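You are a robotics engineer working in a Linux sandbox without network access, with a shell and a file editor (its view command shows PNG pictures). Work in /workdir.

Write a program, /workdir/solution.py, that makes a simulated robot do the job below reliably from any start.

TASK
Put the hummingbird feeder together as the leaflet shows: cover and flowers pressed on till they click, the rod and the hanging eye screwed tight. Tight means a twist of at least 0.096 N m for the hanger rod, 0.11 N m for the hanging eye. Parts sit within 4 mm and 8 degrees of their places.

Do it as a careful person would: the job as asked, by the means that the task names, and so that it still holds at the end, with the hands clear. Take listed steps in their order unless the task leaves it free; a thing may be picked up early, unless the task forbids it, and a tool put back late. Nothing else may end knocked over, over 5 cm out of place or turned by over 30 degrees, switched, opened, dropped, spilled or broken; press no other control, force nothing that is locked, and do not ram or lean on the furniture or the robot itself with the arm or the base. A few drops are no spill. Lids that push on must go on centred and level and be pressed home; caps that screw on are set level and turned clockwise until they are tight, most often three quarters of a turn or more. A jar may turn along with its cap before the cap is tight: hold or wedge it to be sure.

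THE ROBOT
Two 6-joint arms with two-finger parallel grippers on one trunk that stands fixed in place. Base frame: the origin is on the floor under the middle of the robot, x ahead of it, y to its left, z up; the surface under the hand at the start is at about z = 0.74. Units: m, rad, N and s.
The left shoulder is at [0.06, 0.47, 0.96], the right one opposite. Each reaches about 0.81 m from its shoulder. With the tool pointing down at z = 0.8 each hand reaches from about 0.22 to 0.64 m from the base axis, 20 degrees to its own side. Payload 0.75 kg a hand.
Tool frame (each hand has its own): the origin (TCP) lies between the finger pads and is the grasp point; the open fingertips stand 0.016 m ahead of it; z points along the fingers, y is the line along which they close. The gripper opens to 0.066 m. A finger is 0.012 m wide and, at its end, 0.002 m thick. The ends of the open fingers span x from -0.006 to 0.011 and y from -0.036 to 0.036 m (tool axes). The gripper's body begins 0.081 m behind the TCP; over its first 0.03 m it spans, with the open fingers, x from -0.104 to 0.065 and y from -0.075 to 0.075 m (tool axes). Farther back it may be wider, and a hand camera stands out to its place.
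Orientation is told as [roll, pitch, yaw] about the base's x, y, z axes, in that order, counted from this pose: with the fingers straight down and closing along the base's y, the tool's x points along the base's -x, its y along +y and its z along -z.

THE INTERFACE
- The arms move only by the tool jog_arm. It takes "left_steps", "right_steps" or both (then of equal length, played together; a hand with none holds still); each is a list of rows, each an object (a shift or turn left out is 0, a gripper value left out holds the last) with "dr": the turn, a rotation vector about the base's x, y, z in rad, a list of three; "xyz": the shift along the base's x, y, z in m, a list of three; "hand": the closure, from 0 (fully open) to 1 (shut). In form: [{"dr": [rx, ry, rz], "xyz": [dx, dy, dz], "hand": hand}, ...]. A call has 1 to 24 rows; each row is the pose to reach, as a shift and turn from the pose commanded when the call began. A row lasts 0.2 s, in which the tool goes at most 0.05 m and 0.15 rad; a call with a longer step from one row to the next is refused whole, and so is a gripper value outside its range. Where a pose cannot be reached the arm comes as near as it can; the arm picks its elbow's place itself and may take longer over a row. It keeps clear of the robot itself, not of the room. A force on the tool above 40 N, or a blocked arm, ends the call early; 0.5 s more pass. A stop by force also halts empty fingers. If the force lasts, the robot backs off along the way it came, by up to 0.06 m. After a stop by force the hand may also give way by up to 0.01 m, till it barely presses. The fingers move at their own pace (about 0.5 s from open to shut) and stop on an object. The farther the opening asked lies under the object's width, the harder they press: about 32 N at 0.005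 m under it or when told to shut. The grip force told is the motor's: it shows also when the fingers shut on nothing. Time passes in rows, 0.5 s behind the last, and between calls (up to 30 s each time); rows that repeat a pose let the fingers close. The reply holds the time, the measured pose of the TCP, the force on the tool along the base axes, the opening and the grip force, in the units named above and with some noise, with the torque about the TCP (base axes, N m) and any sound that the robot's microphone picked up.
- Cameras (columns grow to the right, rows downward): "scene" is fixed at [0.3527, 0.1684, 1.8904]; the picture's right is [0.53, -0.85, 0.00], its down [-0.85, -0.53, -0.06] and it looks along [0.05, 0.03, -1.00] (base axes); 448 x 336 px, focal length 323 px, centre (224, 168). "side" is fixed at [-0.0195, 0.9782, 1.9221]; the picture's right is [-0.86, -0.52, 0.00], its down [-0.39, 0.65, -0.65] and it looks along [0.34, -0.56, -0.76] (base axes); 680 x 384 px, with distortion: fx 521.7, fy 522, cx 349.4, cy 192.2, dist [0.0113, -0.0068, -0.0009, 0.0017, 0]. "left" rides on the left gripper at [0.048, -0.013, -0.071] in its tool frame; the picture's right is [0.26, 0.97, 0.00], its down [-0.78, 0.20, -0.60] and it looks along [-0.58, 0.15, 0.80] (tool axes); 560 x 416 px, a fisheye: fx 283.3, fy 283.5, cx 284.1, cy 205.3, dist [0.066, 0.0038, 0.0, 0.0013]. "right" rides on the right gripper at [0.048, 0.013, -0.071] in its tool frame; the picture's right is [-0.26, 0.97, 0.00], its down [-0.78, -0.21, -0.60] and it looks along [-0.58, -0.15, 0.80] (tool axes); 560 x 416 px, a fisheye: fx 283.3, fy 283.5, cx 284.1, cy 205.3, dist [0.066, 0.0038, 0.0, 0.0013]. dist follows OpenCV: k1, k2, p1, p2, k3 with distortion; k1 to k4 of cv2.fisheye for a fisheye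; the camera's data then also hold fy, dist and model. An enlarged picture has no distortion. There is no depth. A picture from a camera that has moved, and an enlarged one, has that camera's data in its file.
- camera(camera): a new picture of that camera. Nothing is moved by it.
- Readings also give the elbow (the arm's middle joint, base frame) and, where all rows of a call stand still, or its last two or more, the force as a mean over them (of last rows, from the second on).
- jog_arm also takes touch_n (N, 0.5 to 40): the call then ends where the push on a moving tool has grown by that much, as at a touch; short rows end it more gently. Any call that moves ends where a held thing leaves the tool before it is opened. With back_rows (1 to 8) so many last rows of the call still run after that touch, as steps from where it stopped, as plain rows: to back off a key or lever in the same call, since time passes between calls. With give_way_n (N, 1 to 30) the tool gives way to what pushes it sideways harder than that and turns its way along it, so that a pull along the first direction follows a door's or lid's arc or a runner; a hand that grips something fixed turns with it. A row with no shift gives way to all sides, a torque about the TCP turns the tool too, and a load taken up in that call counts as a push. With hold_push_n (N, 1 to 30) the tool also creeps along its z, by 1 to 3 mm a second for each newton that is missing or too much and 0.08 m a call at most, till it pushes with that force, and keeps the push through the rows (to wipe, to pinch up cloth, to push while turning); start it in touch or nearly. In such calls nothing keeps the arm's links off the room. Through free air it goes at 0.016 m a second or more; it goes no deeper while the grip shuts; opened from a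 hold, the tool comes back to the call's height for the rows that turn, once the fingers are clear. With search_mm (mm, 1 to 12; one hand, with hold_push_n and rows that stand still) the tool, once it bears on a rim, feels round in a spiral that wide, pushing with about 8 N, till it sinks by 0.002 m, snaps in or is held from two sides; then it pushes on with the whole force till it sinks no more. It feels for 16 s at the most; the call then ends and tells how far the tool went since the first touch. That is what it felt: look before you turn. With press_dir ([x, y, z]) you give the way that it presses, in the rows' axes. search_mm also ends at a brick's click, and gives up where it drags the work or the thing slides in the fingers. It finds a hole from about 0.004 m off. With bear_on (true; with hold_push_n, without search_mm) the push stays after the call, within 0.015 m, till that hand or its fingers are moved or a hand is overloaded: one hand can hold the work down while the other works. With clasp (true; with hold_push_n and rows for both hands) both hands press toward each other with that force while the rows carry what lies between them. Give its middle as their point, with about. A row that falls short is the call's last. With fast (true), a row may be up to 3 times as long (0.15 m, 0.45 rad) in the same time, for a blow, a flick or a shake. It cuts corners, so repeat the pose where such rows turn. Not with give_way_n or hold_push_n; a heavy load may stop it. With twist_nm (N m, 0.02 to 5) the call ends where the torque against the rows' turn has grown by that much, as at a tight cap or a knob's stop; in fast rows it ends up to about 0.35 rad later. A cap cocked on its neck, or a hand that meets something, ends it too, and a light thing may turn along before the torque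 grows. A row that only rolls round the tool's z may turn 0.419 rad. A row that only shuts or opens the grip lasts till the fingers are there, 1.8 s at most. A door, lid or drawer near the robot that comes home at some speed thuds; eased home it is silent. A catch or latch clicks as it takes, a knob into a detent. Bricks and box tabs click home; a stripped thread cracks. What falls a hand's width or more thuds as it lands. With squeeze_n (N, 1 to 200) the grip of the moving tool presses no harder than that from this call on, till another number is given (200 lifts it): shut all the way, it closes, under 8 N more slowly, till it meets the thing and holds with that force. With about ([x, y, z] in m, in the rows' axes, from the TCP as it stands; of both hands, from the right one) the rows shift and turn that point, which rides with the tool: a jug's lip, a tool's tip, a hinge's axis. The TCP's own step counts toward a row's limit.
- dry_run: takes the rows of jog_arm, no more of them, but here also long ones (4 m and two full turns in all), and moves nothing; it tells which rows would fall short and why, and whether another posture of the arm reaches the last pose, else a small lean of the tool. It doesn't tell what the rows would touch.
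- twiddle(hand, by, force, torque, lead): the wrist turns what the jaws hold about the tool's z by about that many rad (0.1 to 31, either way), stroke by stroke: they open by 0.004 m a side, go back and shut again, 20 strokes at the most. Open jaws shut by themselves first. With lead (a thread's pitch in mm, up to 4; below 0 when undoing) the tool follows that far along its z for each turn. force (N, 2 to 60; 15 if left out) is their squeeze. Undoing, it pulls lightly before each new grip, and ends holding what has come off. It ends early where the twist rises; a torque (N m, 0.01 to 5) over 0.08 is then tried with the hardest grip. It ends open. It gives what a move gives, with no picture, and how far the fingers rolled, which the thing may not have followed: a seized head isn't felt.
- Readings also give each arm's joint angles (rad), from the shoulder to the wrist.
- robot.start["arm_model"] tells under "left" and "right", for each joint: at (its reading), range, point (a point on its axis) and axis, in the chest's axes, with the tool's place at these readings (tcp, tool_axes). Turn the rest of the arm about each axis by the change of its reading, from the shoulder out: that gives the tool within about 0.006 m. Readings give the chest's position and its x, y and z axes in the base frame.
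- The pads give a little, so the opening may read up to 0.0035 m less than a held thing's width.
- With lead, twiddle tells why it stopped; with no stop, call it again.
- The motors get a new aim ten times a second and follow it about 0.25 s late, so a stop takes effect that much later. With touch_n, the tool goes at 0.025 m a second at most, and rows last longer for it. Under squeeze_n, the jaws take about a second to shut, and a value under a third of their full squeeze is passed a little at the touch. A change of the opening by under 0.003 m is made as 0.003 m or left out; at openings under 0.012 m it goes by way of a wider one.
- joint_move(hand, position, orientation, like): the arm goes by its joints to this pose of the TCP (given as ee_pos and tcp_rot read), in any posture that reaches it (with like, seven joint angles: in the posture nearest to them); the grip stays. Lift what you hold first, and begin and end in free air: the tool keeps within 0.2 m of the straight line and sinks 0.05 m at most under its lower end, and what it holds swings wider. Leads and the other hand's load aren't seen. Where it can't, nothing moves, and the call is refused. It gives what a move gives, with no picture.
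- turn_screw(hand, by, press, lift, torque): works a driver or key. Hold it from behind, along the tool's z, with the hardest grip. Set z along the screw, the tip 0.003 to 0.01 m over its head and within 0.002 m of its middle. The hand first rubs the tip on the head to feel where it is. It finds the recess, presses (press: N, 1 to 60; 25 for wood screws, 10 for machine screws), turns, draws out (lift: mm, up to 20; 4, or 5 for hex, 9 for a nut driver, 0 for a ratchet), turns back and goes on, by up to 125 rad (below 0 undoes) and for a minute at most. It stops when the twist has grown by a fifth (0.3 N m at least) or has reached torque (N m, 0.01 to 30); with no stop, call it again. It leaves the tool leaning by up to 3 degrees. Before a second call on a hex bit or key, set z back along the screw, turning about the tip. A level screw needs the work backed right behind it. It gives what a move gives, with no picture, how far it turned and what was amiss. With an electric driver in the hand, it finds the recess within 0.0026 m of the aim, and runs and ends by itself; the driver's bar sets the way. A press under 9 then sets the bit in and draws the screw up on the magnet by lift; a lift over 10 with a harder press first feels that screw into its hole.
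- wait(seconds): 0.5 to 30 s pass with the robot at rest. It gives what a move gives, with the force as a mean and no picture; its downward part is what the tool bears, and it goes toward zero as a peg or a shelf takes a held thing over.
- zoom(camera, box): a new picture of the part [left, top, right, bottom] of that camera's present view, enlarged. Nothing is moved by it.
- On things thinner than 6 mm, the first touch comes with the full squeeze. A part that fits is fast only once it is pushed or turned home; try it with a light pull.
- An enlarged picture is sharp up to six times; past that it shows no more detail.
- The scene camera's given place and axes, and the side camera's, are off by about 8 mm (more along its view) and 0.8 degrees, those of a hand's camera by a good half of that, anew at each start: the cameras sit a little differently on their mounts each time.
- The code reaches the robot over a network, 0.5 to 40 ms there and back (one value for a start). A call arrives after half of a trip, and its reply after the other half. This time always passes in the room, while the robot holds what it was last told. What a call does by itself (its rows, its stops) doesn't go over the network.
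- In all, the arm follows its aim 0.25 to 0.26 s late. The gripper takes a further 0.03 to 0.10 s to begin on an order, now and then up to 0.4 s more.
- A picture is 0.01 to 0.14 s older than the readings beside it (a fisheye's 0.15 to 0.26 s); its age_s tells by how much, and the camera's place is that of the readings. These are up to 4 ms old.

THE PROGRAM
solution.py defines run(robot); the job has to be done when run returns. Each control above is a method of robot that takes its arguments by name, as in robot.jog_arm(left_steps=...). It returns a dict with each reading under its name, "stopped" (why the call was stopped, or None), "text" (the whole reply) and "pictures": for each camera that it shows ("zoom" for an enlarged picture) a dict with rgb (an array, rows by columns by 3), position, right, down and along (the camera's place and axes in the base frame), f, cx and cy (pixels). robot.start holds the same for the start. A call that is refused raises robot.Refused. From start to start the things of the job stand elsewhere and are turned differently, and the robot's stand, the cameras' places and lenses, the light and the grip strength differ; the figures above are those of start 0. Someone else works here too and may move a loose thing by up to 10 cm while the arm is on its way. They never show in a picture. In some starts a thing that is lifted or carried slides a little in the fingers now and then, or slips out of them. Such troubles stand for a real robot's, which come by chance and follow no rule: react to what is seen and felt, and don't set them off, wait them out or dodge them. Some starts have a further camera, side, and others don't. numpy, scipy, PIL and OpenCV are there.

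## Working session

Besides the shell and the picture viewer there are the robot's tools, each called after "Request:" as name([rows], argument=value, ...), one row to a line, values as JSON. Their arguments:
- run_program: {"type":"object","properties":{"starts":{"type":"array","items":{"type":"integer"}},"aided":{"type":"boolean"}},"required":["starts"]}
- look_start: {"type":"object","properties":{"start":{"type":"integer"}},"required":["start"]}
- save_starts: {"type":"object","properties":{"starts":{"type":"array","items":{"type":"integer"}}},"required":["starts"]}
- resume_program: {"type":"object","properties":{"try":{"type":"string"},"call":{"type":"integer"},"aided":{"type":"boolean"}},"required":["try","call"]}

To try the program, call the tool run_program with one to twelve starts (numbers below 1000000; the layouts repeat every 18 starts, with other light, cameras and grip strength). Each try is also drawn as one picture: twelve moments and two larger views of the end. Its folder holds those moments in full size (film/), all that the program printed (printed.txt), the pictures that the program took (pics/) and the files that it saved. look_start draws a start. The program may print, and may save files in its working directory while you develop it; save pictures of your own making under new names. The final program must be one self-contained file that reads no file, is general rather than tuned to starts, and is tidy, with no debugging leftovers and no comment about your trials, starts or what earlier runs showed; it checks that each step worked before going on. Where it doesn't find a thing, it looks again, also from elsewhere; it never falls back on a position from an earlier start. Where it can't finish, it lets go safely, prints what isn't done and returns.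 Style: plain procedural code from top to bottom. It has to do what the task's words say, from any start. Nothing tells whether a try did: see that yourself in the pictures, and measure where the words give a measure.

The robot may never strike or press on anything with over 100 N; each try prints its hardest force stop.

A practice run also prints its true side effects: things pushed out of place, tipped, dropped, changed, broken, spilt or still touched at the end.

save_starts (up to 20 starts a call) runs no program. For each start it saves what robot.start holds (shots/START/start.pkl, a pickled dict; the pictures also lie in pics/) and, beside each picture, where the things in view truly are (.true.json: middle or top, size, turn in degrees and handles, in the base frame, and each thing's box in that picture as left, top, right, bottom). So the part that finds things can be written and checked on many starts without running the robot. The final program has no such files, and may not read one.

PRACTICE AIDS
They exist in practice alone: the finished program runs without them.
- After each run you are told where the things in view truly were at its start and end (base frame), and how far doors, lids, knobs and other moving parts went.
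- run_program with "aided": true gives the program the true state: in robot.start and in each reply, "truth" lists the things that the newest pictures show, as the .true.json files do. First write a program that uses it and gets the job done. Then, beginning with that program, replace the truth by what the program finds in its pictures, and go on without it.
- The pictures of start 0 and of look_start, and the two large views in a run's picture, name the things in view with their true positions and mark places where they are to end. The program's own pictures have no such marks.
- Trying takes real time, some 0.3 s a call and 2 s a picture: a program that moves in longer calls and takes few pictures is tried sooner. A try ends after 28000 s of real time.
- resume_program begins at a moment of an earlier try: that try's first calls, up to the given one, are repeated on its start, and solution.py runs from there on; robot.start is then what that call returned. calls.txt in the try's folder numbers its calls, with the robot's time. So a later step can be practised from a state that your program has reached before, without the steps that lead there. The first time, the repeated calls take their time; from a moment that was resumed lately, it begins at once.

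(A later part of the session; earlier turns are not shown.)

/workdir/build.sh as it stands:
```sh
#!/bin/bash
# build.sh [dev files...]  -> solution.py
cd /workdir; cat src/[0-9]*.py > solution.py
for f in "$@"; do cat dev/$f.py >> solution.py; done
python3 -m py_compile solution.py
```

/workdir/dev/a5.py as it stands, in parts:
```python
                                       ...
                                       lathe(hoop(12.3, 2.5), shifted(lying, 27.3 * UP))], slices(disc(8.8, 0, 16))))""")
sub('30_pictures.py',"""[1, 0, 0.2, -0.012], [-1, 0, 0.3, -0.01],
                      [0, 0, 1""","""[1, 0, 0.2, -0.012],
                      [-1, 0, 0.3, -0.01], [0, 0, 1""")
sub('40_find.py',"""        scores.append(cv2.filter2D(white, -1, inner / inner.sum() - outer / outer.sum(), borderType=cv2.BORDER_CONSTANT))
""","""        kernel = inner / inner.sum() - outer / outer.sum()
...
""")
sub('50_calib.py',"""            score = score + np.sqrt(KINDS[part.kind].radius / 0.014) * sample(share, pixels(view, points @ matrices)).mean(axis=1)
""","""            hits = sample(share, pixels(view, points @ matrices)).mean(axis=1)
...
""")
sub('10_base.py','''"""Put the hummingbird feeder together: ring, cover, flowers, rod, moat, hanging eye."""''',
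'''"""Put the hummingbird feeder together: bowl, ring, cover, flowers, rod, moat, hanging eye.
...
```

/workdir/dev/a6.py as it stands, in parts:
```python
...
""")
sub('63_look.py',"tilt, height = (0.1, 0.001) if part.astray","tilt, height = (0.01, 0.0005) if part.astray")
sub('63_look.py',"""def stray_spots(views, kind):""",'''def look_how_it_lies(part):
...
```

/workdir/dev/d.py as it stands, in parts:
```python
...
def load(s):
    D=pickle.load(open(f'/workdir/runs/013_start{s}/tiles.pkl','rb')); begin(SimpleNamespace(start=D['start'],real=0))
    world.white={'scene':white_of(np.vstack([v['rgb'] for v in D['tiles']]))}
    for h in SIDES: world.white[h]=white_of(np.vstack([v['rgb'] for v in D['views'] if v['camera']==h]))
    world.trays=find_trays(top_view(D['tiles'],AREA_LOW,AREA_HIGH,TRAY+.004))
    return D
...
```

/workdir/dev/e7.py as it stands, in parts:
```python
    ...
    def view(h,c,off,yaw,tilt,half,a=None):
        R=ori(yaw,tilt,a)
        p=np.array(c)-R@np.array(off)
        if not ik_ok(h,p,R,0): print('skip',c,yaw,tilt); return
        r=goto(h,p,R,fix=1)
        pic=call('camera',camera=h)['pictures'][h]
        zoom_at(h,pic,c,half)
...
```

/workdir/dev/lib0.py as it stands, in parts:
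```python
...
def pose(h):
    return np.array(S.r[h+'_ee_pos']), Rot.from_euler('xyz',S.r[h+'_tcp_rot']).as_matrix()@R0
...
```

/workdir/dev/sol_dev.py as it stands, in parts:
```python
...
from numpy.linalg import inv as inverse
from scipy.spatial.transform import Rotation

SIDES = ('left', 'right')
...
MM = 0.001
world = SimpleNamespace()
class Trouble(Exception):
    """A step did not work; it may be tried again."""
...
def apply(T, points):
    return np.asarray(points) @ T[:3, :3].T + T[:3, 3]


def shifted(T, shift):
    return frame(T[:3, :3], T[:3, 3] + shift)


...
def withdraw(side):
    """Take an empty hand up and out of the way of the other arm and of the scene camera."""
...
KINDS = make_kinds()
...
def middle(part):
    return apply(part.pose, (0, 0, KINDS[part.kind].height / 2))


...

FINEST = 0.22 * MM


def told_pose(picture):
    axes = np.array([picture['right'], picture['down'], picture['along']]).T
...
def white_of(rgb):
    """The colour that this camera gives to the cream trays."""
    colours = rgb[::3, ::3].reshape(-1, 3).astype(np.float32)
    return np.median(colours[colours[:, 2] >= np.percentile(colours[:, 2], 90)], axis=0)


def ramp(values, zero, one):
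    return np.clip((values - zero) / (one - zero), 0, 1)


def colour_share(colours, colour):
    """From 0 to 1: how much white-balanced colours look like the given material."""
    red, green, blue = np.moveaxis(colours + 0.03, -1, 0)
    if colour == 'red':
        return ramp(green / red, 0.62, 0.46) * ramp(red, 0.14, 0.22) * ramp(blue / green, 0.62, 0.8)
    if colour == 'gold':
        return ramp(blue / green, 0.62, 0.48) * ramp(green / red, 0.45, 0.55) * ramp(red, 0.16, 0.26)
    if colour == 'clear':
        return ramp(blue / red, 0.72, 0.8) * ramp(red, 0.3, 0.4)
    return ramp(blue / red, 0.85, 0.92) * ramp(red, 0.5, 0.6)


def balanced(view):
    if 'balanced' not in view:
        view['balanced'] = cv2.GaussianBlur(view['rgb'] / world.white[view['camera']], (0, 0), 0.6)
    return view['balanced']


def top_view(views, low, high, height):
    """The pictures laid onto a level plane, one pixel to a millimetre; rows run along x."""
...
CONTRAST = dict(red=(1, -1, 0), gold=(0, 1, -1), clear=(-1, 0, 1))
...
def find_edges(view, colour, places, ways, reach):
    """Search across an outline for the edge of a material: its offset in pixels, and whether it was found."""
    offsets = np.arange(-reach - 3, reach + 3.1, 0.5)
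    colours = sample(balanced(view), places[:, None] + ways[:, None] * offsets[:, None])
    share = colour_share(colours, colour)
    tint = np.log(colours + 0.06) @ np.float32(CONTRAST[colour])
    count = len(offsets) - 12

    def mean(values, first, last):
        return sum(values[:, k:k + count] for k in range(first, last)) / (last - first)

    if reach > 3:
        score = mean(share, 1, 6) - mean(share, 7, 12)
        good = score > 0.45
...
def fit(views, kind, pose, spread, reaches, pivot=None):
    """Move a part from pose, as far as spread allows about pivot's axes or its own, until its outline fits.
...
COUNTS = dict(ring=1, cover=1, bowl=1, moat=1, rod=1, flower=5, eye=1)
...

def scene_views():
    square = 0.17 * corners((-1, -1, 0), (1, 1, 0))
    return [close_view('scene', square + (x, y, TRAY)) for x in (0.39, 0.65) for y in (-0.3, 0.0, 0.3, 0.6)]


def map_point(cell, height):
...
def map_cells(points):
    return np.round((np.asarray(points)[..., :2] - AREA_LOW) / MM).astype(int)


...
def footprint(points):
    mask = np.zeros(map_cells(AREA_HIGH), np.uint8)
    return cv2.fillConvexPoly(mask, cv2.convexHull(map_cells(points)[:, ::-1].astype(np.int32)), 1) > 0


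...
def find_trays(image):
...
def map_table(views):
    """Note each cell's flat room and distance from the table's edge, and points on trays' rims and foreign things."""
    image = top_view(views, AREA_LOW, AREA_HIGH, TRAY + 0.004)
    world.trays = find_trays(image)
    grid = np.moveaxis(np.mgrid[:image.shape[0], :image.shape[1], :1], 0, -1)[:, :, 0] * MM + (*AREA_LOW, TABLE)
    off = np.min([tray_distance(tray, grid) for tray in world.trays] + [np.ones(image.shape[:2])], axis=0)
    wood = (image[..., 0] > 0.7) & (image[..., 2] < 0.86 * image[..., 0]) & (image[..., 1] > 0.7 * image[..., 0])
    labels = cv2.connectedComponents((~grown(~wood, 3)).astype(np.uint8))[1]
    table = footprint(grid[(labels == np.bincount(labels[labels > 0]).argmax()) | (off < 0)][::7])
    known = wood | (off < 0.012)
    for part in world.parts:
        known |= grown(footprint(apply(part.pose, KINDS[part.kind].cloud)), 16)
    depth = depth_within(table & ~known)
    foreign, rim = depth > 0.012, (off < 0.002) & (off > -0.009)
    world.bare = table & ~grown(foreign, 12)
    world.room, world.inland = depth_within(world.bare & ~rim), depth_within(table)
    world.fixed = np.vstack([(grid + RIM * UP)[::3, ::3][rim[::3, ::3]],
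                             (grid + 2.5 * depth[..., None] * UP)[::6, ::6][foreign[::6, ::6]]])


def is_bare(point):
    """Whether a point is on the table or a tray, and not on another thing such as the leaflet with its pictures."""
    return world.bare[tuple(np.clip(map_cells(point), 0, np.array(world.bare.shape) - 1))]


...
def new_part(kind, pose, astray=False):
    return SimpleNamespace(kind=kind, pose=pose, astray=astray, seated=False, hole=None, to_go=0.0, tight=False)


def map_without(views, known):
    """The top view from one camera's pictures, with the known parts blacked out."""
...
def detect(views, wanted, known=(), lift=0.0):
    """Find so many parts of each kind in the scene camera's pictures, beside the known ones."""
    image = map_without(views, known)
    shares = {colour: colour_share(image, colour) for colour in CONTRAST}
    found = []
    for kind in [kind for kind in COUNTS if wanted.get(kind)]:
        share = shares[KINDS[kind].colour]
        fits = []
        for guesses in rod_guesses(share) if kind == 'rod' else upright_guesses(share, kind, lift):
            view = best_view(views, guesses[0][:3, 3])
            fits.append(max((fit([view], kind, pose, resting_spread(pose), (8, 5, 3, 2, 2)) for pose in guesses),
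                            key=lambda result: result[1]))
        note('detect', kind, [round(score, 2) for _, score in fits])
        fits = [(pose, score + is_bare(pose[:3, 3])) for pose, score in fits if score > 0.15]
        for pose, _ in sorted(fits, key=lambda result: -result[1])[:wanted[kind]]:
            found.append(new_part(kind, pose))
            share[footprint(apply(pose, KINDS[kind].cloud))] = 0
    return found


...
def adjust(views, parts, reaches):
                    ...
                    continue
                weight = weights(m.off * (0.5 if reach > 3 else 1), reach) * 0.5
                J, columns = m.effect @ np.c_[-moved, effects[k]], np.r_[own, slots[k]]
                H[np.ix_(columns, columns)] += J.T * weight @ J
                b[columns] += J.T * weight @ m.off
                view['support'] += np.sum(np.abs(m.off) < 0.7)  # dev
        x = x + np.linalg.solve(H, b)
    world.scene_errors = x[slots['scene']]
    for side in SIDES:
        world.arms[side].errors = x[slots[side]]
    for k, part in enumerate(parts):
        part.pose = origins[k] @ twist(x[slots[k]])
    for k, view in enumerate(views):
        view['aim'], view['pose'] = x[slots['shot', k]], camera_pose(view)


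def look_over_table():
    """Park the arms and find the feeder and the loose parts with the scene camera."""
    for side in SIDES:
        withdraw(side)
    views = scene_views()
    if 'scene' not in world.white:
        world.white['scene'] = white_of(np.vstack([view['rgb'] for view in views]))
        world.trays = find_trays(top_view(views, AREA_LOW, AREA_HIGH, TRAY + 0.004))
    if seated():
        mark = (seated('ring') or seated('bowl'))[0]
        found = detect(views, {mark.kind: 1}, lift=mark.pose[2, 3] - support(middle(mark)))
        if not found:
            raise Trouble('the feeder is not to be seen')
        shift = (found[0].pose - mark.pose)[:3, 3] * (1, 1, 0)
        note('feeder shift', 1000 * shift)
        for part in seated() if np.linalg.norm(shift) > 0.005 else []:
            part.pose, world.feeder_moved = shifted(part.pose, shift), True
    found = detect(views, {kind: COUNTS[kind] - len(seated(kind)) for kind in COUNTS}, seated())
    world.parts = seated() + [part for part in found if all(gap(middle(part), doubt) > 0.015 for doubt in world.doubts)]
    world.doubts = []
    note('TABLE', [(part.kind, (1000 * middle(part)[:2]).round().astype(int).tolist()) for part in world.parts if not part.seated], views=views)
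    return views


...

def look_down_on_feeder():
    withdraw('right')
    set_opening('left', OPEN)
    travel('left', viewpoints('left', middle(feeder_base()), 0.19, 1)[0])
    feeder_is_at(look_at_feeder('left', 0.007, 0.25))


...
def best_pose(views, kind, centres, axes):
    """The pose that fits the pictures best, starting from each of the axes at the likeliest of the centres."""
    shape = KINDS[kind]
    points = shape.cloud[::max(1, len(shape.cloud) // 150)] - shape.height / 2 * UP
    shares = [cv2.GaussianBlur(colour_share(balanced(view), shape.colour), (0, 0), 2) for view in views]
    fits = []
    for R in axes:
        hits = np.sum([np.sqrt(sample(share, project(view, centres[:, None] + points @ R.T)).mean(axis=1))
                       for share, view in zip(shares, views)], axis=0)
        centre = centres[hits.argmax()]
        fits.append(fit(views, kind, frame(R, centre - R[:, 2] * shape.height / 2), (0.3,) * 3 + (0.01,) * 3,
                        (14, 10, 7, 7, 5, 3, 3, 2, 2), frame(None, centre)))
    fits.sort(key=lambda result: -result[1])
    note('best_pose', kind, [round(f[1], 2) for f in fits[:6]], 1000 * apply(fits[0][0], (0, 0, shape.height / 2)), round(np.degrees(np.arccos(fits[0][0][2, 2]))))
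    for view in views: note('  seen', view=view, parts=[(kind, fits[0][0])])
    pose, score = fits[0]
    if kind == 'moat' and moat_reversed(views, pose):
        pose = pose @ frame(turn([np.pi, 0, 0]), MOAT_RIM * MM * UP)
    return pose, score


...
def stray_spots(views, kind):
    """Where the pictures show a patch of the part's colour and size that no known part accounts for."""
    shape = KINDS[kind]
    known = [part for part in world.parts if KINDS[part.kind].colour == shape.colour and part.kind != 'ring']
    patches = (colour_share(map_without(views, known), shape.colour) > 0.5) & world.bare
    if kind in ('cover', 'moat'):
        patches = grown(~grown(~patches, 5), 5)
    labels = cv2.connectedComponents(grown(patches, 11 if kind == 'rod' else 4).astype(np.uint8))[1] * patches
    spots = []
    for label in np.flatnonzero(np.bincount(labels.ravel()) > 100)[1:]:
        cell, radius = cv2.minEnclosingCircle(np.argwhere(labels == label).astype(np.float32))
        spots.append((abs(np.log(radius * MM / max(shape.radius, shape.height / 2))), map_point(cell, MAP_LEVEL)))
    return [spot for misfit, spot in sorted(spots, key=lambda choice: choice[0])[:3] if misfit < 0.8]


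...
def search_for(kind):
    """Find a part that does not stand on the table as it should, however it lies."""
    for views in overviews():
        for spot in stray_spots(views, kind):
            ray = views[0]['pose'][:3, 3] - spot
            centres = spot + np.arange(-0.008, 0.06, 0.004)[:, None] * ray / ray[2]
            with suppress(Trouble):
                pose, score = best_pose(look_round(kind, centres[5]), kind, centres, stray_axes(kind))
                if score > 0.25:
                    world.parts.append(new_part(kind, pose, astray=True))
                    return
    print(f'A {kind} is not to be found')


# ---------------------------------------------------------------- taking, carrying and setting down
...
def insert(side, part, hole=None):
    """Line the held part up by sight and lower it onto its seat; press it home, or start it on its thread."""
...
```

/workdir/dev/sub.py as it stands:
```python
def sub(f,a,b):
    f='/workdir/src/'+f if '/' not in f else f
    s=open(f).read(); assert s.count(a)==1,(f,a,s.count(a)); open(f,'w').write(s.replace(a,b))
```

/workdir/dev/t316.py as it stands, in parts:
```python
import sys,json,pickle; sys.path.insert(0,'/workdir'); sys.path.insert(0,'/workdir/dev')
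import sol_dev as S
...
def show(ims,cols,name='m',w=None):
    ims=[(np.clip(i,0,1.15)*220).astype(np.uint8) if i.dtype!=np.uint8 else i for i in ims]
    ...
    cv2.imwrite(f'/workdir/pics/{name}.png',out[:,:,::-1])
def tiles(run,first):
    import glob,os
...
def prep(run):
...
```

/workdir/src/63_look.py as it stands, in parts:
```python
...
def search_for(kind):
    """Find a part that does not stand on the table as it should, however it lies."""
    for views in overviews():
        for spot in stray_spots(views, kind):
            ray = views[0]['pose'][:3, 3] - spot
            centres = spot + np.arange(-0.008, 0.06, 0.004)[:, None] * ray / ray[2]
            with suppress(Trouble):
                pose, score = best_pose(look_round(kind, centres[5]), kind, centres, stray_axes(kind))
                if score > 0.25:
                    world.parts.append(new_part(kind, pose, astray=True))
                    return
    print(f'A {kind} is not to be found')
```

View /workdir/pics/m.png

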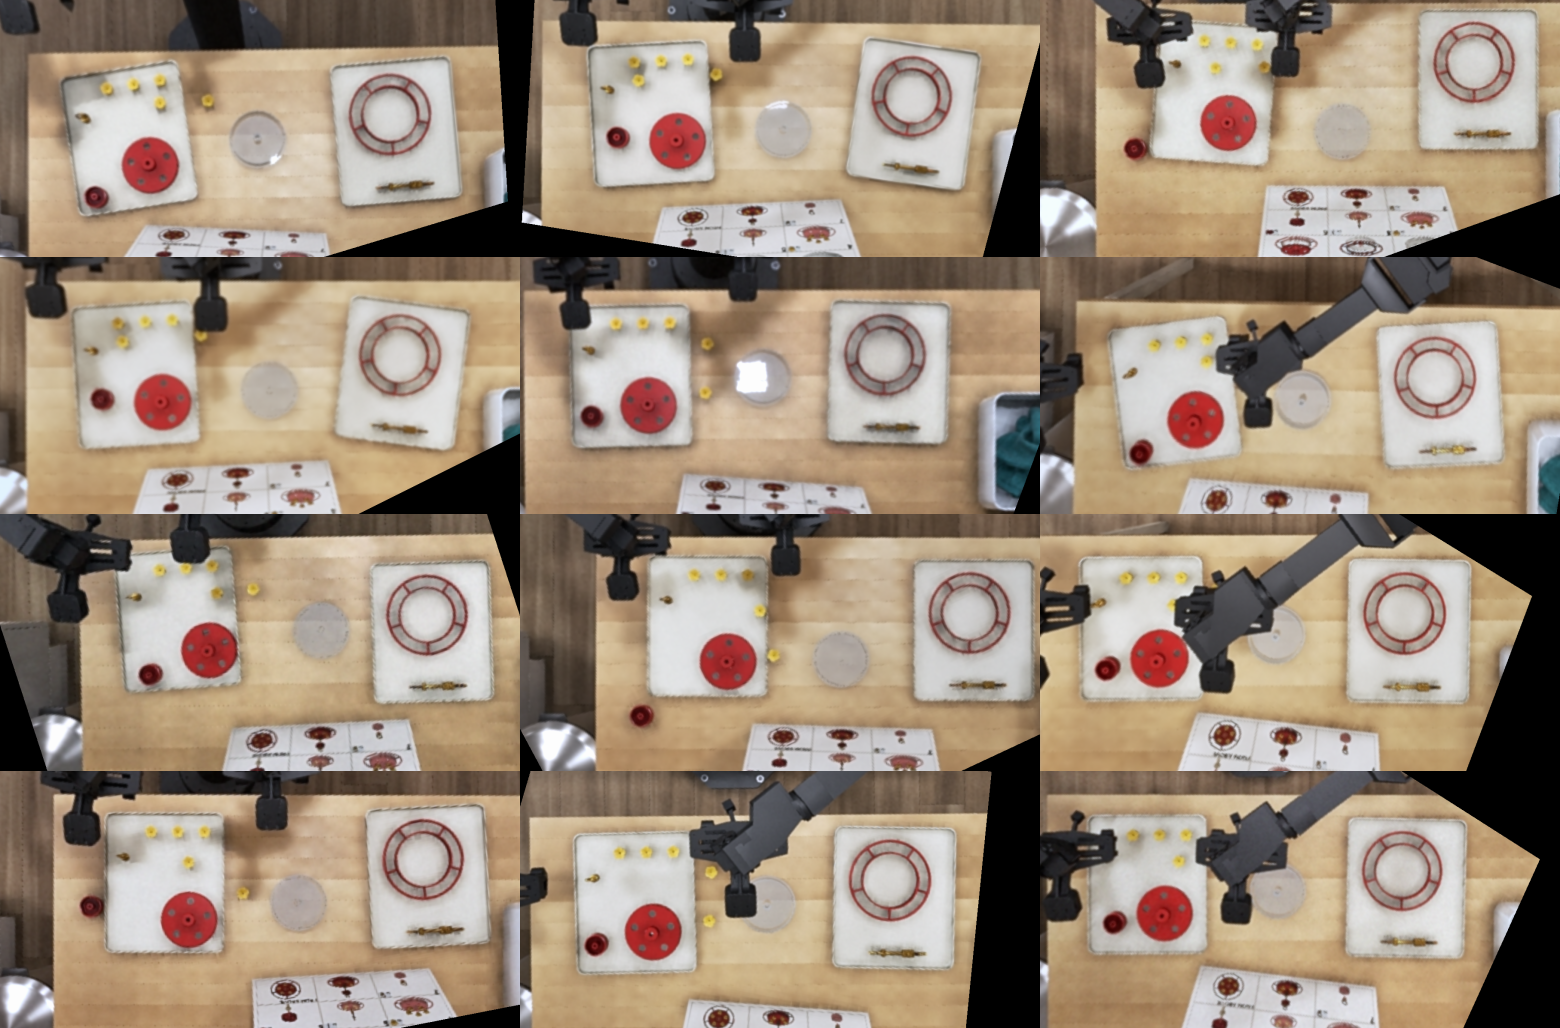

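```bash
cd /workdir && cp dev/sol_dev.py dev/sol_old.py && cat dev/sub.py && cat > /tmp/e.py <<'EOF'
import sys; sys.path.insert(0,'/workdir/dev')
from sub import sub
sub('30_pictures.py', '''FINEST = 0.22 * MM
''', '''FINEST = 0.22 * MM
# blue over red in the table's wood where there is no glare on it
WOOD = 0.66
''')
sub('30_pictures.py', '''def colour_share(colours, colour):
    """From 0 to 1: how much white-balanced colours look like the given material."""
''', '''def colour_share(colours, colour, wood=WOOD):
    """From 0 to 1: how much white-balanced colours look like the given material; clear is greyer than the wood."""
''')
sub('30_pictures.py', '''        return ramp(blue / red, 0.72, 0.8) * ramp(red, 0.3, 0.4)
    return ramp(blue / red, 0.85, 0.92) * ramp(red, 0.5, 0.6)
''', '''        return ramp((1 - blue / red) / (1 - wood), 0.8, 0.56) * ramp(red, 0.3, 0.4)
    return ramp(blue / red, 0.85, 0.92) * ramp(red, 0.5, 0.6)


def wood_tints(colours):
    """Blue over red in each of the colours, and which of them may be wood."""
    tint = (colours[..., 2] + 0.03) / (colours[..., 0] + 0.03)
    return tint, (tint > 0.5) & (tint < 0.86) & (colours[..., 0] > 0.5)


def wood_among(colours):
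    """The tint of the wood among these colours; glare pales it."""
    tint, wooden = wood_tints(colours)
    return max(WOOD, np.percentile(tint[wooden], 35)) if wooden.any() else WOOD


def wood_around(image):
    """The tint of the wood round about each cell of a top view."""
    tint, wooden = wood_tints(image)
    total, count = [cv2.blur(np.float32(values * wooden), (171, 171)) for values in (tint, 1)]
    return np.maximum(WOOD, total / (count + 1e-3))
''')
sub('35_fit.py', '''    share = colour_share(colours, colour)
''', '''    share = colour_share(colours, colour, wood_among(colours))
''')
sub('40_find.py', '''    shares = {colour: colour_share(image, colour) for colour in CONTRAST}
''', '''    wood = wood_around(image)
    shares = {colour: colour_share(image, colour, wood) for colour in CONTRAST}
''')
sub('40_find.py', '''    wood = (image[..., 0] > 0.7) & (image[..., 2] < 0.86 * image[..., 0]) & (image[..., 1] > 0.7 * image[..., 0])
''', '''    red, green, blue = np.moveaxis(image, -1, 0)
    wood = (red > 0.7) & (green > 0.7 * red) & (red - blue > 0.41 * (1 - wood_around(image)) * red)
''')
EOF
python3 /tmp/e.py && ./build.sh && cp solution.py dev/sol_dev.py && cp old/final_058.py solution.py && cat > dev/t319.py <<'EOF'
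import sys,glob,os,importlib,json,pickle; sys.path.insert(0,'/workdir/dev')
import t316, sol_dev as N, sol_old as O
import numpy as np
from t316 import show
def both(run):
    out=[]
    for M in (O,N):
        log=[]; M.note=lambda *a,**k: log.append(a)
        w=M.world; w.scene_errors=np.zeros(6); w.white={}; w.parts=[]; w.bare=np.ones(M.map_cells(M.AREA_HIGH),bool); w.trays=[]
        N.world.scene_errors=np.zeros(6)
        views=t316.tiles(run,0)
        w.white['scene']=M.white_of(np.vstack([v['rgb'] for v in views]))
        w.trays=M.find_trays(M.top_view(views,M.AREA_LOW,M.AREA_HIGH,M.TRAY+.004))
        w.parts=M.detect(views,M.COUNTS); M.map_table(views)
        b=[p for p in w.parts if p.kind=='bowl']
        out.append(([float(x) for l in log if l[1]=='bowl' for x in l[2]],(1000*b[0].pose[:2,3]).round(1) if b else None,len(w.parts),int(w.bare.sum()/100),w.bare.copy(),M.map_without(views,[])))
    return out
if __name__=='__main__':
    from multiprocessing import Pool
    runs=[os.path.basename(d) for d in sorted(glob.glob('/workdir/runs/05[7-9]_*')+glob.glob('/workdir/runs/060_*')+glob.glob('/workdir/runs/013_*'))]
    ims=[]
    for run,(o,n) in zip(runs,Pool(os.cpu_count()).map(both,runs)):
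        print(run,o[:4],n[:4])
        if run[-3:] in('316','t17','312'): ims+=[o[5]*(.4+.6*o[4][...,None]),n[5]*(.4+.6*n[4][...,None])]
    show(ims,2,w=700)
EOF
cd dev; nproc; time python3 t319.py
```

```text
def sub(f,a,b):
    f='/workdir/src/'+f if '/' not in f else f
    s=open(f).read(); assert s.count(a)==1,(f,a,s.count(a)); open(f,'w').write(s.replace(a,b))
2
013_start0 ([1.0, 0.17, 0.01], array([571.8, 295.2]), 11, 5142) ([1.0, 0.17, 0.01], array([571.8, 295.2]), 11, 5142)
013_start12 ([1.0, -0.06, -0.01], array([506.7, 116.3]), 11, 5356) ([1.0, -0.04, 0.0], array([506.8, 116.3]), 11, 5357)
013_start13 ([1.0, 0.1, -0.13], array([597. , 230.1]), 11, 4866) ([1.0, 0.07, -0.13], array([597. , 230.1]), 11, 4866)
013_start14 ([1.0, 0.17, -0.18], array([430.5, 215.7]), 11, 5452) ([1.0, 0.17, -0.19], array([430.5, 215.7]), 11, 5452)
013_start15 ([1.0, 0.22, -0.08], array([617.5, 198.1]), 11, 4899) ([1.0, 0.24, -0.09], array([617.5, 198.1]), 11, 4899)
013_start17 ([0.63, -0.09, 0.13], array([526.1, 252.9]), 11, 5342) ([1.0, -0.09, 0.06], array([526.2, 252.9]), 11, 5340)
013_start5 ([1.0, -0.51, 0.04], array([500.3,  99.6]), 11, 5328) ([1.0, -0.52, 0.09], array([500.3,  99.6]), 11, 5327)
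013_start6 ([1.0, 0.14, 0.1], array([501.4, 145.4]), 11, 4746) ([1.0, 0.15, 0.09], array([501.4, 145.4]), 11, 4744)
057_start204 ([1.0, -0.16, -0.18], array([481.4, 155.7]), 11, 5136) ([1.0, -0.14, -0.19], array([481.4, 155.7]), 11, 5136)
057_start205 ([1.0, -0.05, -0.06], array([528.1, 161.9]), 11, 5310) ([1.0, -0.05, -0.08], array([528.1, 162. ]), 11, 5311)
057_start206 ([0.97, 0.19, 0.0], array([602.9, 229.8]), 11, 5101) ([0.97, 0.18, 0.27], array([602.9, 229.8]), 11, 5105)
057_start207 ([0.99, -0.37, -0.06], array([511.5, 243.1]), 11, 4823) ([0.99, -0.38, -0.07], array([511.5, 243.1]), 11, 4821)
057_start208 ([1.0, 0.12, -0.03], array([517.2, 147.3]), 11, 5070) ([1.0, 0.13, -0.03], array([517.2, 147.3]), 11, 5070)
057_start209 ([1.0, -0.56, -0.02], array([484.6, 202.6]), 11, 5005) ([1.0, -0.58, -0.02], array([484.6, 202.6]), 11, 5005)
058_start300 ([0.98, -0.17, 0.02], array([548.7, 101.6]), 11, 4961) ([1.0, -0.18, 0.05], array([548.7, 101.6]), 11, 4961)
058_start301 ([0.99, 0.14, -0.08], array([583.7, 248.9]), 11, 4623) ([0.99, 0.14, -0.09], array([583.7, 248.9]), 11, 4623)
058_start302 ([1.0, 0.06, -0.04], array([443.5, 234.9]), 11, 5336) ([1.0, 0.07, -0.25], array([443.5, 234.9]), 11, 5335)
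058_start303 ([1.0, 0.2, 0.22], array([625.4, 174.8]), 11, 4905) ([1.0, 0.2, 0.21], array([625.4, 174.8]), 11, 4905)
058_start304 ([0.99, 0.15, -0.06], array([516.9, 306.8]), 11, 4939) ([0.99, 0.15, -0.04], array([516.9, 306.8]), 11, 4940)
058_start305 ([0.81, -0.17, -0.11], array([539.6, 239. ]), 11, 5451) ([0.82, -0.1, -0.17], array([539.6, 239. ]), 11, 5454)
059_start306 ([1.0, -0.12, -0.01], array([537.1, 306.5]), 11, 4964) ([1.0, -0.12, -0.0], array([537.1, 306.5]), 11, 4963)
059_start307 ([1.0, 0.22, -0.28], array([555.1, 208.7]), 11, 4984) ([1.0, 0.22, -0.3], array([555. , 208.7]), 11, 4985)
059_start308 ([0.98, 0.1, 0.07], array([560.8, 169.3]), 11, 5421) ([0.99, 0.1, 0.07], array([560.8, 169.3]), 11, 5423)
059_start309 ([1.0, -0.24, -0.35], array([444.9, 251.6]), 11, 5013) ([1.0, -0.25, -0.34], array([444.9, 251.6]), 11, 5011)
059_start310 ([1.0, 0.07, -0.48], array([507.6, 282. ]), 11, 5229) ([0.99, -0.47, -0.04], array([507.6, 282. ]), 11, 5229)
059_start311 ([1.0, -0.08, -0.5], array([488.1, 107.8]), 11, 5209) ([1.0, -0.07, -0.5], array([488.2, 107.7]), 11, 5211)
060_start312 ([0.87, 0.19, 0.18], array([495.8, 147.1]), 11, 4779) ([1.0, 0.22, 0.16], array([495.7, 147.1]), 11, 4779)
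060_start313 ([0.99, 0.1, -0.24], array([557.2, 172.7]), 11, 5315) ([0.98, 0.11, -0.24], array([557.2, 172.7]), 11, 5315)
060_start314 ([0.99, 0.18, 0.01], array([595.6, 265.1]), 11, 5017) ([0.99, 0.18, 0.02], array([595.6, 265.1]), 11, 5016)
060_start315 ([0.97, 0.06, -0.49], array([537.3, 248.6]), 11, 5176) ([0.97, -0.48, -0.29], array([537.3, 248.6]), 11, 5177)
060_start316 ([-0.13, -0.27, 0.09], None, 10, 4626) ([0.82, 0.15, 0.1], array([545.5, 149.2]), 11, 4754)
060_start317 ([1.0, 0.14, -0.05], array([493.7, 192.1]), 11, 5003) ([1.0, 0.15, -0.03], array([493.7, 192.1]), 11, 5005)
real	1m36.644s
user	3m2.754s
sys	0m5.551s
```

View /workdir/pics/m.png

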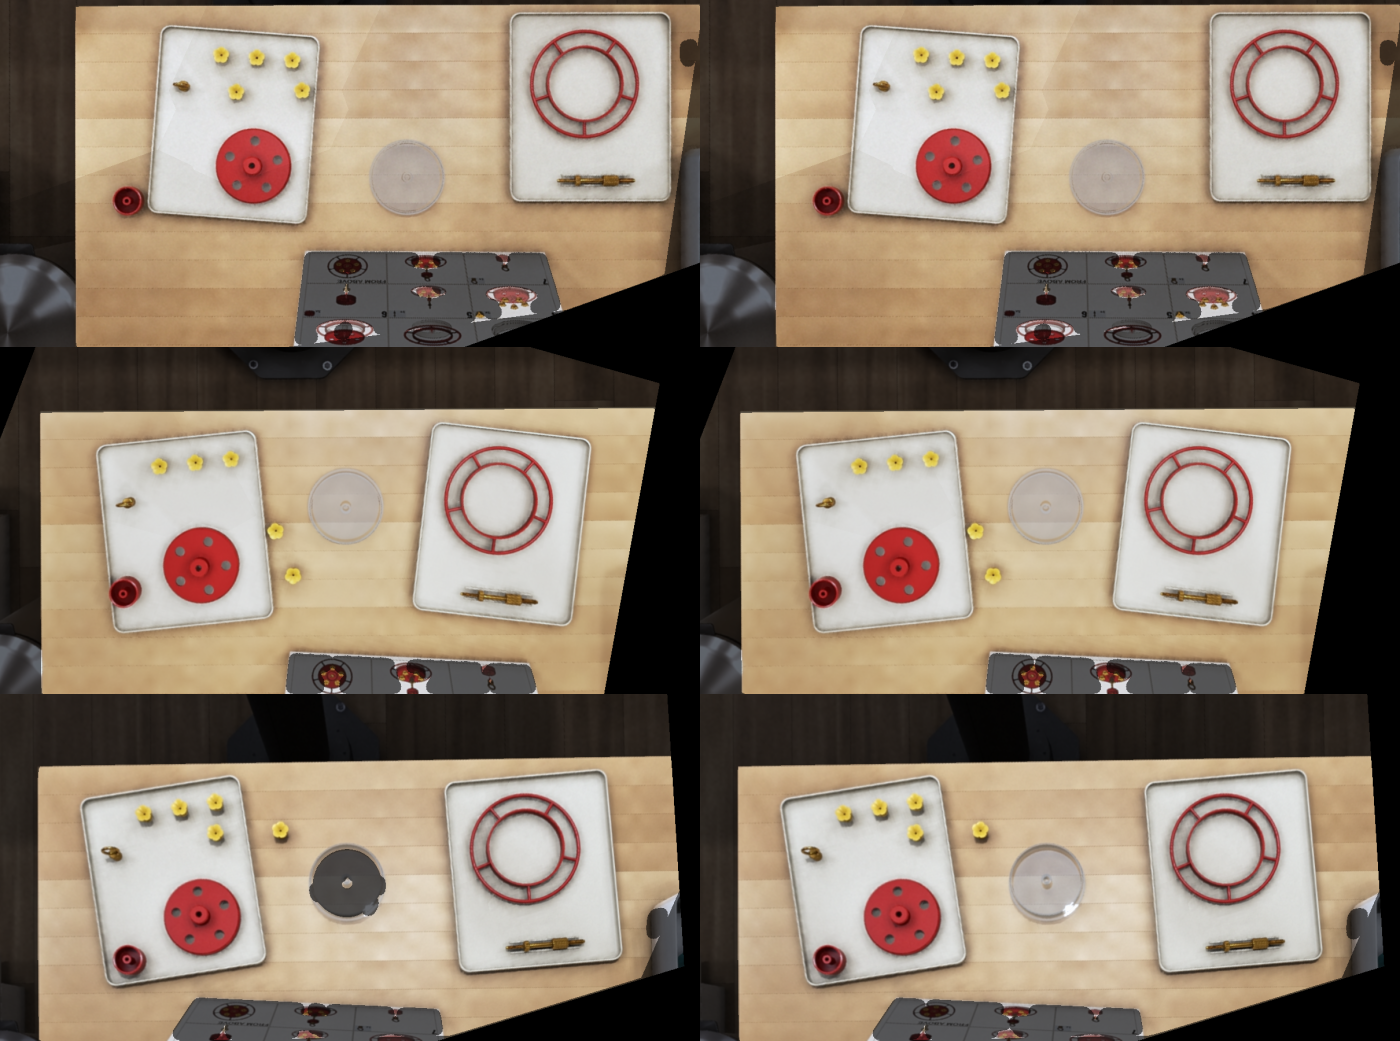

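```bash
cd /workdir && cmp solution.py old/final_058.py && echo "solution = validated" && diff -r old/src_d4 src; cat > dev/t320.py <<'EOF'
import sys,glob,os,re,pickle; sys.path.insert(0,'/workdir/dev')
import sol_dev as N, sol_old as O
import numpy as np
np.set_printoptions(precision=2,suppress=True,linewidth=170)
def one(d):
    out=[]; st=sorted(glob.glob(d+'/state_*.pkl'))
    if not st: return out
    W=pickle.load(open(st[0],'rb'))[1]
    for M in (O,N): vars(M.world).update(W); M.note=lambda *a,**k:None
    for line in open(d+'/log.txt'):
        m=re.search(r'(v\d{4}_\d+)$',line.strip())
        if m and 'locate bowl' in line:
            v,parts,tools=pickle.load(open(f'{d}/{m.group(1)}.pkl','rb')); pose=parts[0][1]; res=[]
            if 'opening' not in v: continue
            for M in (O,N):
                start=M.shifted(pose,np.array([.002,-.001,0]))
                p,s=M.fit([dict(v)],'bowl',start,(.003,.003,.3,.01,.01,2e-5),(14,10,7,5,3,3,2,2),pose); res.append((s,1000*(p-pose)[:2,3]))
            out.append((os.path.basename(d),m.group(1),res))
    return out
if __name__=='__main__':
    from multiprocessing import Pool
    ds=[os.path.dirname(f) for f in sorted(glob.glob('/workdir/runs/0[45]*/log.txt'))]
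    R=[r for o in Pool(2).map(one,ds) for r in o]
    a=np.array([[r[2][0][0],r[2][1][0],np.linalg.norm(r[2][0][1]-r[2][1][1])] for r in R])
    print(len(R),'old',np.percentile(a[:,0],[0,5,25,50]),'new',np.percentile(a[:,1],[0,5,25,50]),'shift',np.percentile(a[:,2],[50,90,99,100]))
    for r,x in zip(R,a):
        if abs(x[0]-x[1])>.1 or x[2]>.4: print(r[0],r[1],x)
EOF
cd dev; time python3 t320.py
```

```text
solution = validated
diff -r old/src_d4/30_pictures.py src/30_pictures.py
4a5,6
> # blue over red in the table's wood where there is no glare on it
> WOOD = 0.66
100,101c102,103
< def colour_share(colours, colour):
<     """From 0 to 1: how much white-balanced colours look like the given material."""
---
> def colour_share(colours, colour, wood=WOOD):
>     """From 0 to 1: how much white-balanced colours look like the given material; clear is greyer than the wood."""
108c110
<         return ramp(blue / red, 0.72, 0.8) * ramp(red, 0.3, 0.4)
---
>         return ramp((1 - blue / red) / (1 - wood), 0.8, 0.56) * ramp(red, 0.3, 0.4)
109a112,130
> 
> 
> def wood_tints(colours):
>     """Blue over red in each of the colours, and which of them may be wood."""
>     tint = (colours[..., 2] + 0.03) / (colours[..., 0] + 0.03)
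>     return tint, (tint > 0.5) & (tint < 0.86) & (colours[..., 0] > 0.5)
> 
> 
> def wood_among(colours):
>     """The tint of the wood among these colours; glare pales it."""
>     tint, wooden = wood_tints(colours)
>     return max(WOOD, np.percentile(tint[wooden], 35)) if wooden.any() else WOOD
> 
> 
> def wood_around(image):
>     """The tint of the wood round about each cell of a top view."""
>     tint, wooden = wood_tints(image)
>     total, count = [cv2.blur(np.float32(values * wooden), (171, 171)) for values in (tint, 1)]
>     return np.maximum(WOOD, total / (count + 1e-3))
diff -r old/src_d4/35_fit.py src/35_fit.py
15c15
<     share = colour_share(colours, colour)
---
>     share = colour_share(colours, colour, wood_among(colours))
diff -r old/src_d4/40_find.py src/40_find.py
72c72,73
<     wood = (image[..., 0] > 0.7) & (image[..., 2] < 0.86 * image[..., 0]) & (image[..., 1] > 0.7 * image[..., 0])
---
>     red, green, blue = np.moveaxis(image, -1, 0)
>     wood = (red > 0.7) & (green > 0.7 * red) & (red - blue > 0.41 * (1 - wood_around(image)) * red)
159c160,161
<     shares = {colour: colour_share(image, colour) for colour in CONTRAST}
---
>     wood = wood_around(image)
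>     shares = {colour: colour_share(image, colour, wood) for colour in CONTRAST}
441 old [-0.84  0.17  0.65  0.83] new [-0.84  0.21  0.75  0.86] shift [0.01 0.2  4.41 9.83]
041_start2 v0214_10 [0.6  0.77 0.07]
041_start2 v0225_14 [0.63 0.8  0.08]
041_start5 v0123_2 [0.54 0.71 0.07]
041_start5 v0131_3 [0.72 0.84 0.22]
041_start5 v0165_8 [0.52 0.8  0.26]
041_start5 v0168_10 [0.56 0.8  0.18]
041_start5 v0173_12 [0.35 0.56 0.46]
041_start6 v0117_1 [0.64 0.81 0.2 ]
041_start6 v0129_2 [0.71 0.89 0.09]
041_start6 v0164_6 [0.66 0.83 0.02]
041_start6 v0237_23 [0.71 0.83 0.03]
041_start6 v0246_27 [0.4  0.63 6.46]
041_start7 v0162_6 [0.58 0.85 0.31]
041_start8 v0205_15 [0.55 0.77 0.32]
044_start2 v0137_3 [0.17 0.34 9.83]
044_start2 v0187_9 [0.2  0.26 0.65]
044_start2 v0237_15 [0.14 0.36 0.42]
044_start2 v0289_21 [0.17 0.27 1.13]
044_start2 v0342_27 [0.14 0.19 1.96]
044_start2 v0392_33 [0.19 0.27 0.86]
044_start2 v0443_39 [0.12 0.19 2.15]
044_start2 v0496_45 [0.16 0.32 0.49]
044_start2 v0532_49 [-0.64 -0.65  5.93]
044_start5 v0132_3 [0.17 0.13 1.51]
044_start5 v0348_31 [-0.61 -0.66  2.69]
044_start5 v0377_33 [0.73 0.84 0.03]
044_start5 v0384_34 [0.1  0.1  0.83]
044_start5 v0434_40 [0.14 0.16 0.5 ]
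044_start5 v0499_49 [0.17 0.16 0.8 ]
044_start5 v0562_58 [0.16 0.19 1.39]
045_start2 v0170_7 [0.34 0.35 0.45]
045_start5 v0151_4 [0.88 1.   0.02]
045_start5 v0166_7 [0.34 0.92 3.85]
045_start5 v0169_9 [0.41 0.81 0.07]
046_start2 v0169_7 [0.7  0.88 0.05]
046_start2 v0172_9 [0.6  0.71 0.04]
046_start5 v0114_1 [-0.62 -0.69  2.84]
046_start5 v0157_5 [0.77 0.92 0.04]
046_start5 v0160_7 [0.62 0.8  0.01]
046_start5 v0166_9 [0.09 0.21 7.17]
046_start6 v0119_1 [0.62 0.73 0.19]
046_start6 v0131_2 [0.85 0.95 0.01]
046_start6 v0155_4 [0.68 0.97 0.01]
046_start6 v0180_11 [0.09 0.11 2.48]
048_start21 v0116_1 [-0.6  -0.63  4.79]
048_start22 v0154_4 [0.8  0.99 0.03]
049_start30 v0118_1 [-0.6  -0.58  1.65]
049_start30 v0203_12 [0.13 0.28 2.83]
049_start31 v0118_1 [0.7  0.93 0.03]
049_start31 v0132_2 [0.64 0.86 0.02]
049_start31 v0139_3 [0.76 0.95 0.03]
049_start31 v0173_7 [0.49 0.83 0.07]
049_start31 v0178_9 [0.47 0.75 0.02]
049_start32 v0180_11 [0.31 0.32 2.06]
050_start28 v0213_14 [0.43 0.59 0.3 ]
050_start32 v0280_23 [0.31 0.48 0.94]
050_start33 v0121_1 [0.73 0.9  0.29]
050_start33 v0133_2 [0.54 0.69 0.06]
050_start33 v0140_3 [0.63 0.79 0.04]
050_start33 v0174_7 [0.55 0.83 0.37]
050_start33 v0179_9 [0.52 0.78 0.02]
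050_start34 v0164_4 [0.32 0.2  2.69]
050_start34 v0175_5 [0.61 0.73 0.47]
050_start35 v0184_11 [0.49 0.62 0.06]
051_start36 v0185_11 [0.19 0.12 0.64]
051_start40 v0239_12 [0.63 0.75 0.12]
051_start40 v0252_16 [0.29 0.42 0.28]
051_start42 v0187_11 [0.51 0.56 0.82]
054_start108 v0131_2 [0.79 0.91 0.03]
057_start207 v0177_9 [0.6  0.73 0.08]
real	0m10.488s
user	0m16.759s
sys	0m1.243s
```

```bash
cd /workdir && cat dev/full.py dev/inject.py | head -90
```

```text
_persist=persist; NSTEP=[0]
def persist(name,step):
    if name!='find the parts':
        checkpoint(f'{len(seated()):02d}')
    note('clock',round(_time.time()-T0),round(_time.process_time()),round(world.reading['t']))
    return _persist(name,step)
T0=_time.time()
_run=run
def run(robot):
    _run(robot)
    for cam in ('scene',):
        r=call('camera',camera=cam)
        if r.get('truth'): print('END tilts',[(t['name'].split()[-1],t['tilt']) for t in r['truth'] if t['tilt']>2 and t['name'].split()[-1] in KINDS],'todo',to_do())

# ---- development only: let go of parts on the way
_follow2=follow; INJ={}
def follow(side,path):
    load=world.arms[side].load
    if not INJ:
        INJ['rng']=rng=np.random.default_rng(int(abs(world.robot.start['pictures']['scene']['rgb'].astype(int).sum())+SALT))
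        INJ['due']={k:int(rng.integers(6,42)) for k in rng.choice(DROPPED,NDROP,replace=False)}
        INJ['due']['flower']=int(rng.integers(6,200))
        print('PLANNED',{str(k):v for k,v in INJ['due'].items()})
    if load is None or load.kind not in INJ['due'] or load.seated: return _follow2(side,path)
    left=INJ['due'][load.kind]
    if left>len(path):
        INJ['due'][load.kind]-=len(path); return _follow2(side,path)
    del INJ['due'][load.kind]
    _follow2(side,path[:max(1,left)])
    note('INJECT',load.kind,1000*tool(side)[:3,3]); print('INJECT',load.kind,(1000*tool(side)[:3,3]).round())
    set_opening(side,min(OPEN,opening(side)+.012)); call('wait',seconds=.5); set_opening(side,0)
    guess_command(side,0)
    raise Trouble('injected slip')
DROPPED=['bowl','ring','cover','rod','moat','eye']; NDROP=3; SALT=0
```

```bash
cd /workdir && cat > /tmp/e.py <<'EOF'
import sys; sys.path.insert(0,'/workdir/dev')
from sub import sub
sub('10_base.py', '''from scipy.spatial.transform import Rotation
''', '''from scipy.ndimage import binary_fill_holes
from scipy.spatial.transform import Rotation
''')
sub('63_look.py', '''    shares = [cv2.GaussianBlur(colour_share(balanced(view), shape.colour), (0, 0), 2) for view in views]
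''', '''    shares = [cv2.GaussianBlur(colour_share(image, shape.colour, wood_among(image)), (0, 0), 2)
              for image in map(balanced, views)]
''')
sub('63_look.py', '''    patches = (colour_share(map_without(views, known), shape.colour) > 0.5) & world.bare
    if kind in ('cover', 'moat'):
''', '''    image = map_without(views, known)
    patches = (colour_share(image, shape.colour, wood_around(image)) > 0.5) & binary_fill_holes(world.bare)
    if kind in ('bowl', 'cover', 'moat'):
''')
sub('63_look.py', '''                    world.parts.append(new_part(kind, pose, astray=True))
                    return
''', '''                    world.parts.append(new_part(kind, pose, astray=True))
                    if not is_bare(spot):
                        map_table(scene_views())
                    return
''')
sub('50_calib.py', '''    for side in SIDES:
        withdraw(side)
    views = scene_views()
    if 'scene' not in world.white:
''', '''    views = scene_views()
    if 'scene' not in world.white:
''')
sub('50_calib.py', '''    """Park the arms and find the feeder and the loose parts with the scene camera."""
''', '''    """Find the feeder and the loose parts with the scene camera; a feeder that it misses is looked at from near by."""
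''')
sub('40_find.py', '''def scene_views():
''', '''def scene_views():
    """Park the arms and take enlarged pictures of the whole table."""
    for side in SIDES:
        withdraw(side)
''')
sub('50_calib.py', '''            raise Trouble('the feeder is not to be seen')
        shift = (found[0].pose - mark.pose)[:3, 3] * (1, 1, 0)
''', '''            look_down_on_feeder()
        shift = ((found or [mark])[0].pose - mark.pose)[:3, 3] * (1, 1, 0)
''')
EOF
python3 /tmp/e.py && grep -n "scene_views" src/*.py && sed -n '/^def withdraw/,/^$/p' src/2*.py && cat > dev/blind.py <<'EOF'

# ---- development only: the scene camera's detector never reports the bowl on start 316
_detect=detect
def detect(views,wanted,known=(),lift=0.0):
    blind=abs(world.robot.start['pictures']['scene']['position'][0]-0.8262)<1e-3
    return _detect(views,{k:n for k,n in wanted.items() if k!='bowl' or not blind},known,lift)
EOF
./build.sh && cp solution.py dev/sol_dev.py && cp old/final_058.py solution.py && cat > dev/t321.py <<'EOF'
from t316 import *
S.note=lambda *a,**k: None
for run in ('060_start316','013_start17','058_start305','060_start312','059_start306','058_start303'):
    views=prep(run); parts=detect(views,COUNTS); bowl=[p for p in parts if p.kind=='bowl'][0]
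    world.parts=[p for p in parts if p is not bowl]; map_table(views)
    print(run,(1000*bowl.pose[:2,3]).round(),[((1000*s[:2]).round(),bool(is_bare(s))) for s in stray_spots(views,'bowl')])
    for k in ('cover','moat','flower','eye','rod','ring'):
        p=[p for p in parts if p.kind==k][0]; world.parts=parts; map_table(views); world.parts=[q for q in parts if q is not p]
        print('   ',k,(1000*middle(p)[:2]).round(),[(1000*s[:2]).round() for s in stray_spots(views,k)])
EOF
cd dev && python3 t321.py
```

```text
src/40_find.py:13:def scene_views():
src/50_calib.py:106:    views = scene_views()
src/63_look.py:212:    yield scene_views()
src/63_look.py:228:                        map_table(scene_views())
def withdraw(side):
    """Take an empty hand up and out of the way of the other arm and of the scene camera."""
    arm = world.arms[side]
    if not arm.parked:
        outward = 0.9 if side == 'left' else -0.9
        if tool(side)[2, 3] < 0.9:
            line_to(side, raised(side, tool(side), 0.92), 0.03)
        travel(side, frame(tool_axes(outward), arm.shoulder + 0.28 * heading(outward) + 0.1 * UP), margin=0.04)
        arm.parked = True

060_start316 [545. 149.] [(array([552., 149.]), True)]
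    cover [ 604. -102.] [array([ 606., -101.])]
    moat [ 681. -226.] [array([ 680., -227.])]
    flower [ 419. -138.] [array([ 416., -138.])]
    eye [ 496. -253.] [array([ 496., -252.])]
    rod [652. 493.] [array([653., 493.])]
    ring [485. 458.] [array([487., 457.])]
013_start17 [526. 253.] [(array([527., 248.]), True)]
    cover [506. -13.] [array([507., -12.])]
    moat [ 568. -229.] [array([ 567., -230.])]
    flower [377.  72.] [array([376.,  72.])]
    eye [ 369. -133.] [array([ 368., -136.])]
    rod [531. 581.] [array([533., 581.])]
    ring [364. 561.] [array([365., 560.])]
058_start305 [540. 239.] [(array([541., 238.]), True)]
    cover [519. -33.] [array([516., -32.])]
    moat [ 581. -256.] [array([ 582., -255.])]
    flower [333.  38.] [array([335.,  38.])]
    eye [ 376. -155.] [array([ 378., -158.])]
    rod [547. 572.] [array([545., 572.])]
    ring [375. 552.] [array([374., 551.])]
060_start312 [496. 147.] [(array([489., 147.]), True), (array([351., 247.]), True)]
    cover [ 599. -104.] [array([ 597., -102.])]
    moat [ 640. -232.] [array([ 644., -234.])]
    flower [ 425. -172.] [array([ 426., -175.])]
    eye [ 489. -228.] [array([ 489., -234.])]
    rod [654. 413.] [array([654., 414.])]
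    ring [486. 413.] [array([485., 411.])]
059_start306 [537. 307.] [(array([538., 306.]), True)]
    cover [544.  46.] [array([542.,  47.])]
    moat [ 669. -149.] [array([ 669., -150.])]
    flower [428. 120.] [array([428., 120.])]
    eye [403. -93.] [array([403., -96.])]
    rod [597. 626.] [array([598., 626.])]
    ring [429. 606.] [array([429., 604.])]
058_start303 [625. 175.] [(array([626., 175.]), True)]
    cover [601. -79.] [array([599., -78.])]
    moat [ 614. -237.] [array([ 615., -238.])]
    flower [603.  41.] [array([604.,  41.])]
    eye [ 454. -235.] [array([ 454., -240.])]
    rod [670. 488.] [array([669., 488.])]
    ring [501. 470.] [array([500., 468.])]
```

```bash
cd /workdir && cat > /tmp/e.py <<'EOF'
import sys; sys.path.insert(0,'/workdir/dev')
from sub import sub
sub('63_look.py', '''                    if not is_bare(spot):
''', '''                    if not world.bare[footprint(apply(pose, KINDS[kind].cloud))].all():
''')
sub('63_look.py', '''    """Find a part that does not stand on the table as it should, however it lies."""
''', '''    """Find a missing part however it lies, and map the table anew if it had been taken for a foreign thing."""
''')
EOF
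python3 /tmp/e.py && ./build.sh tail full blind
```

```text
(no output)
```

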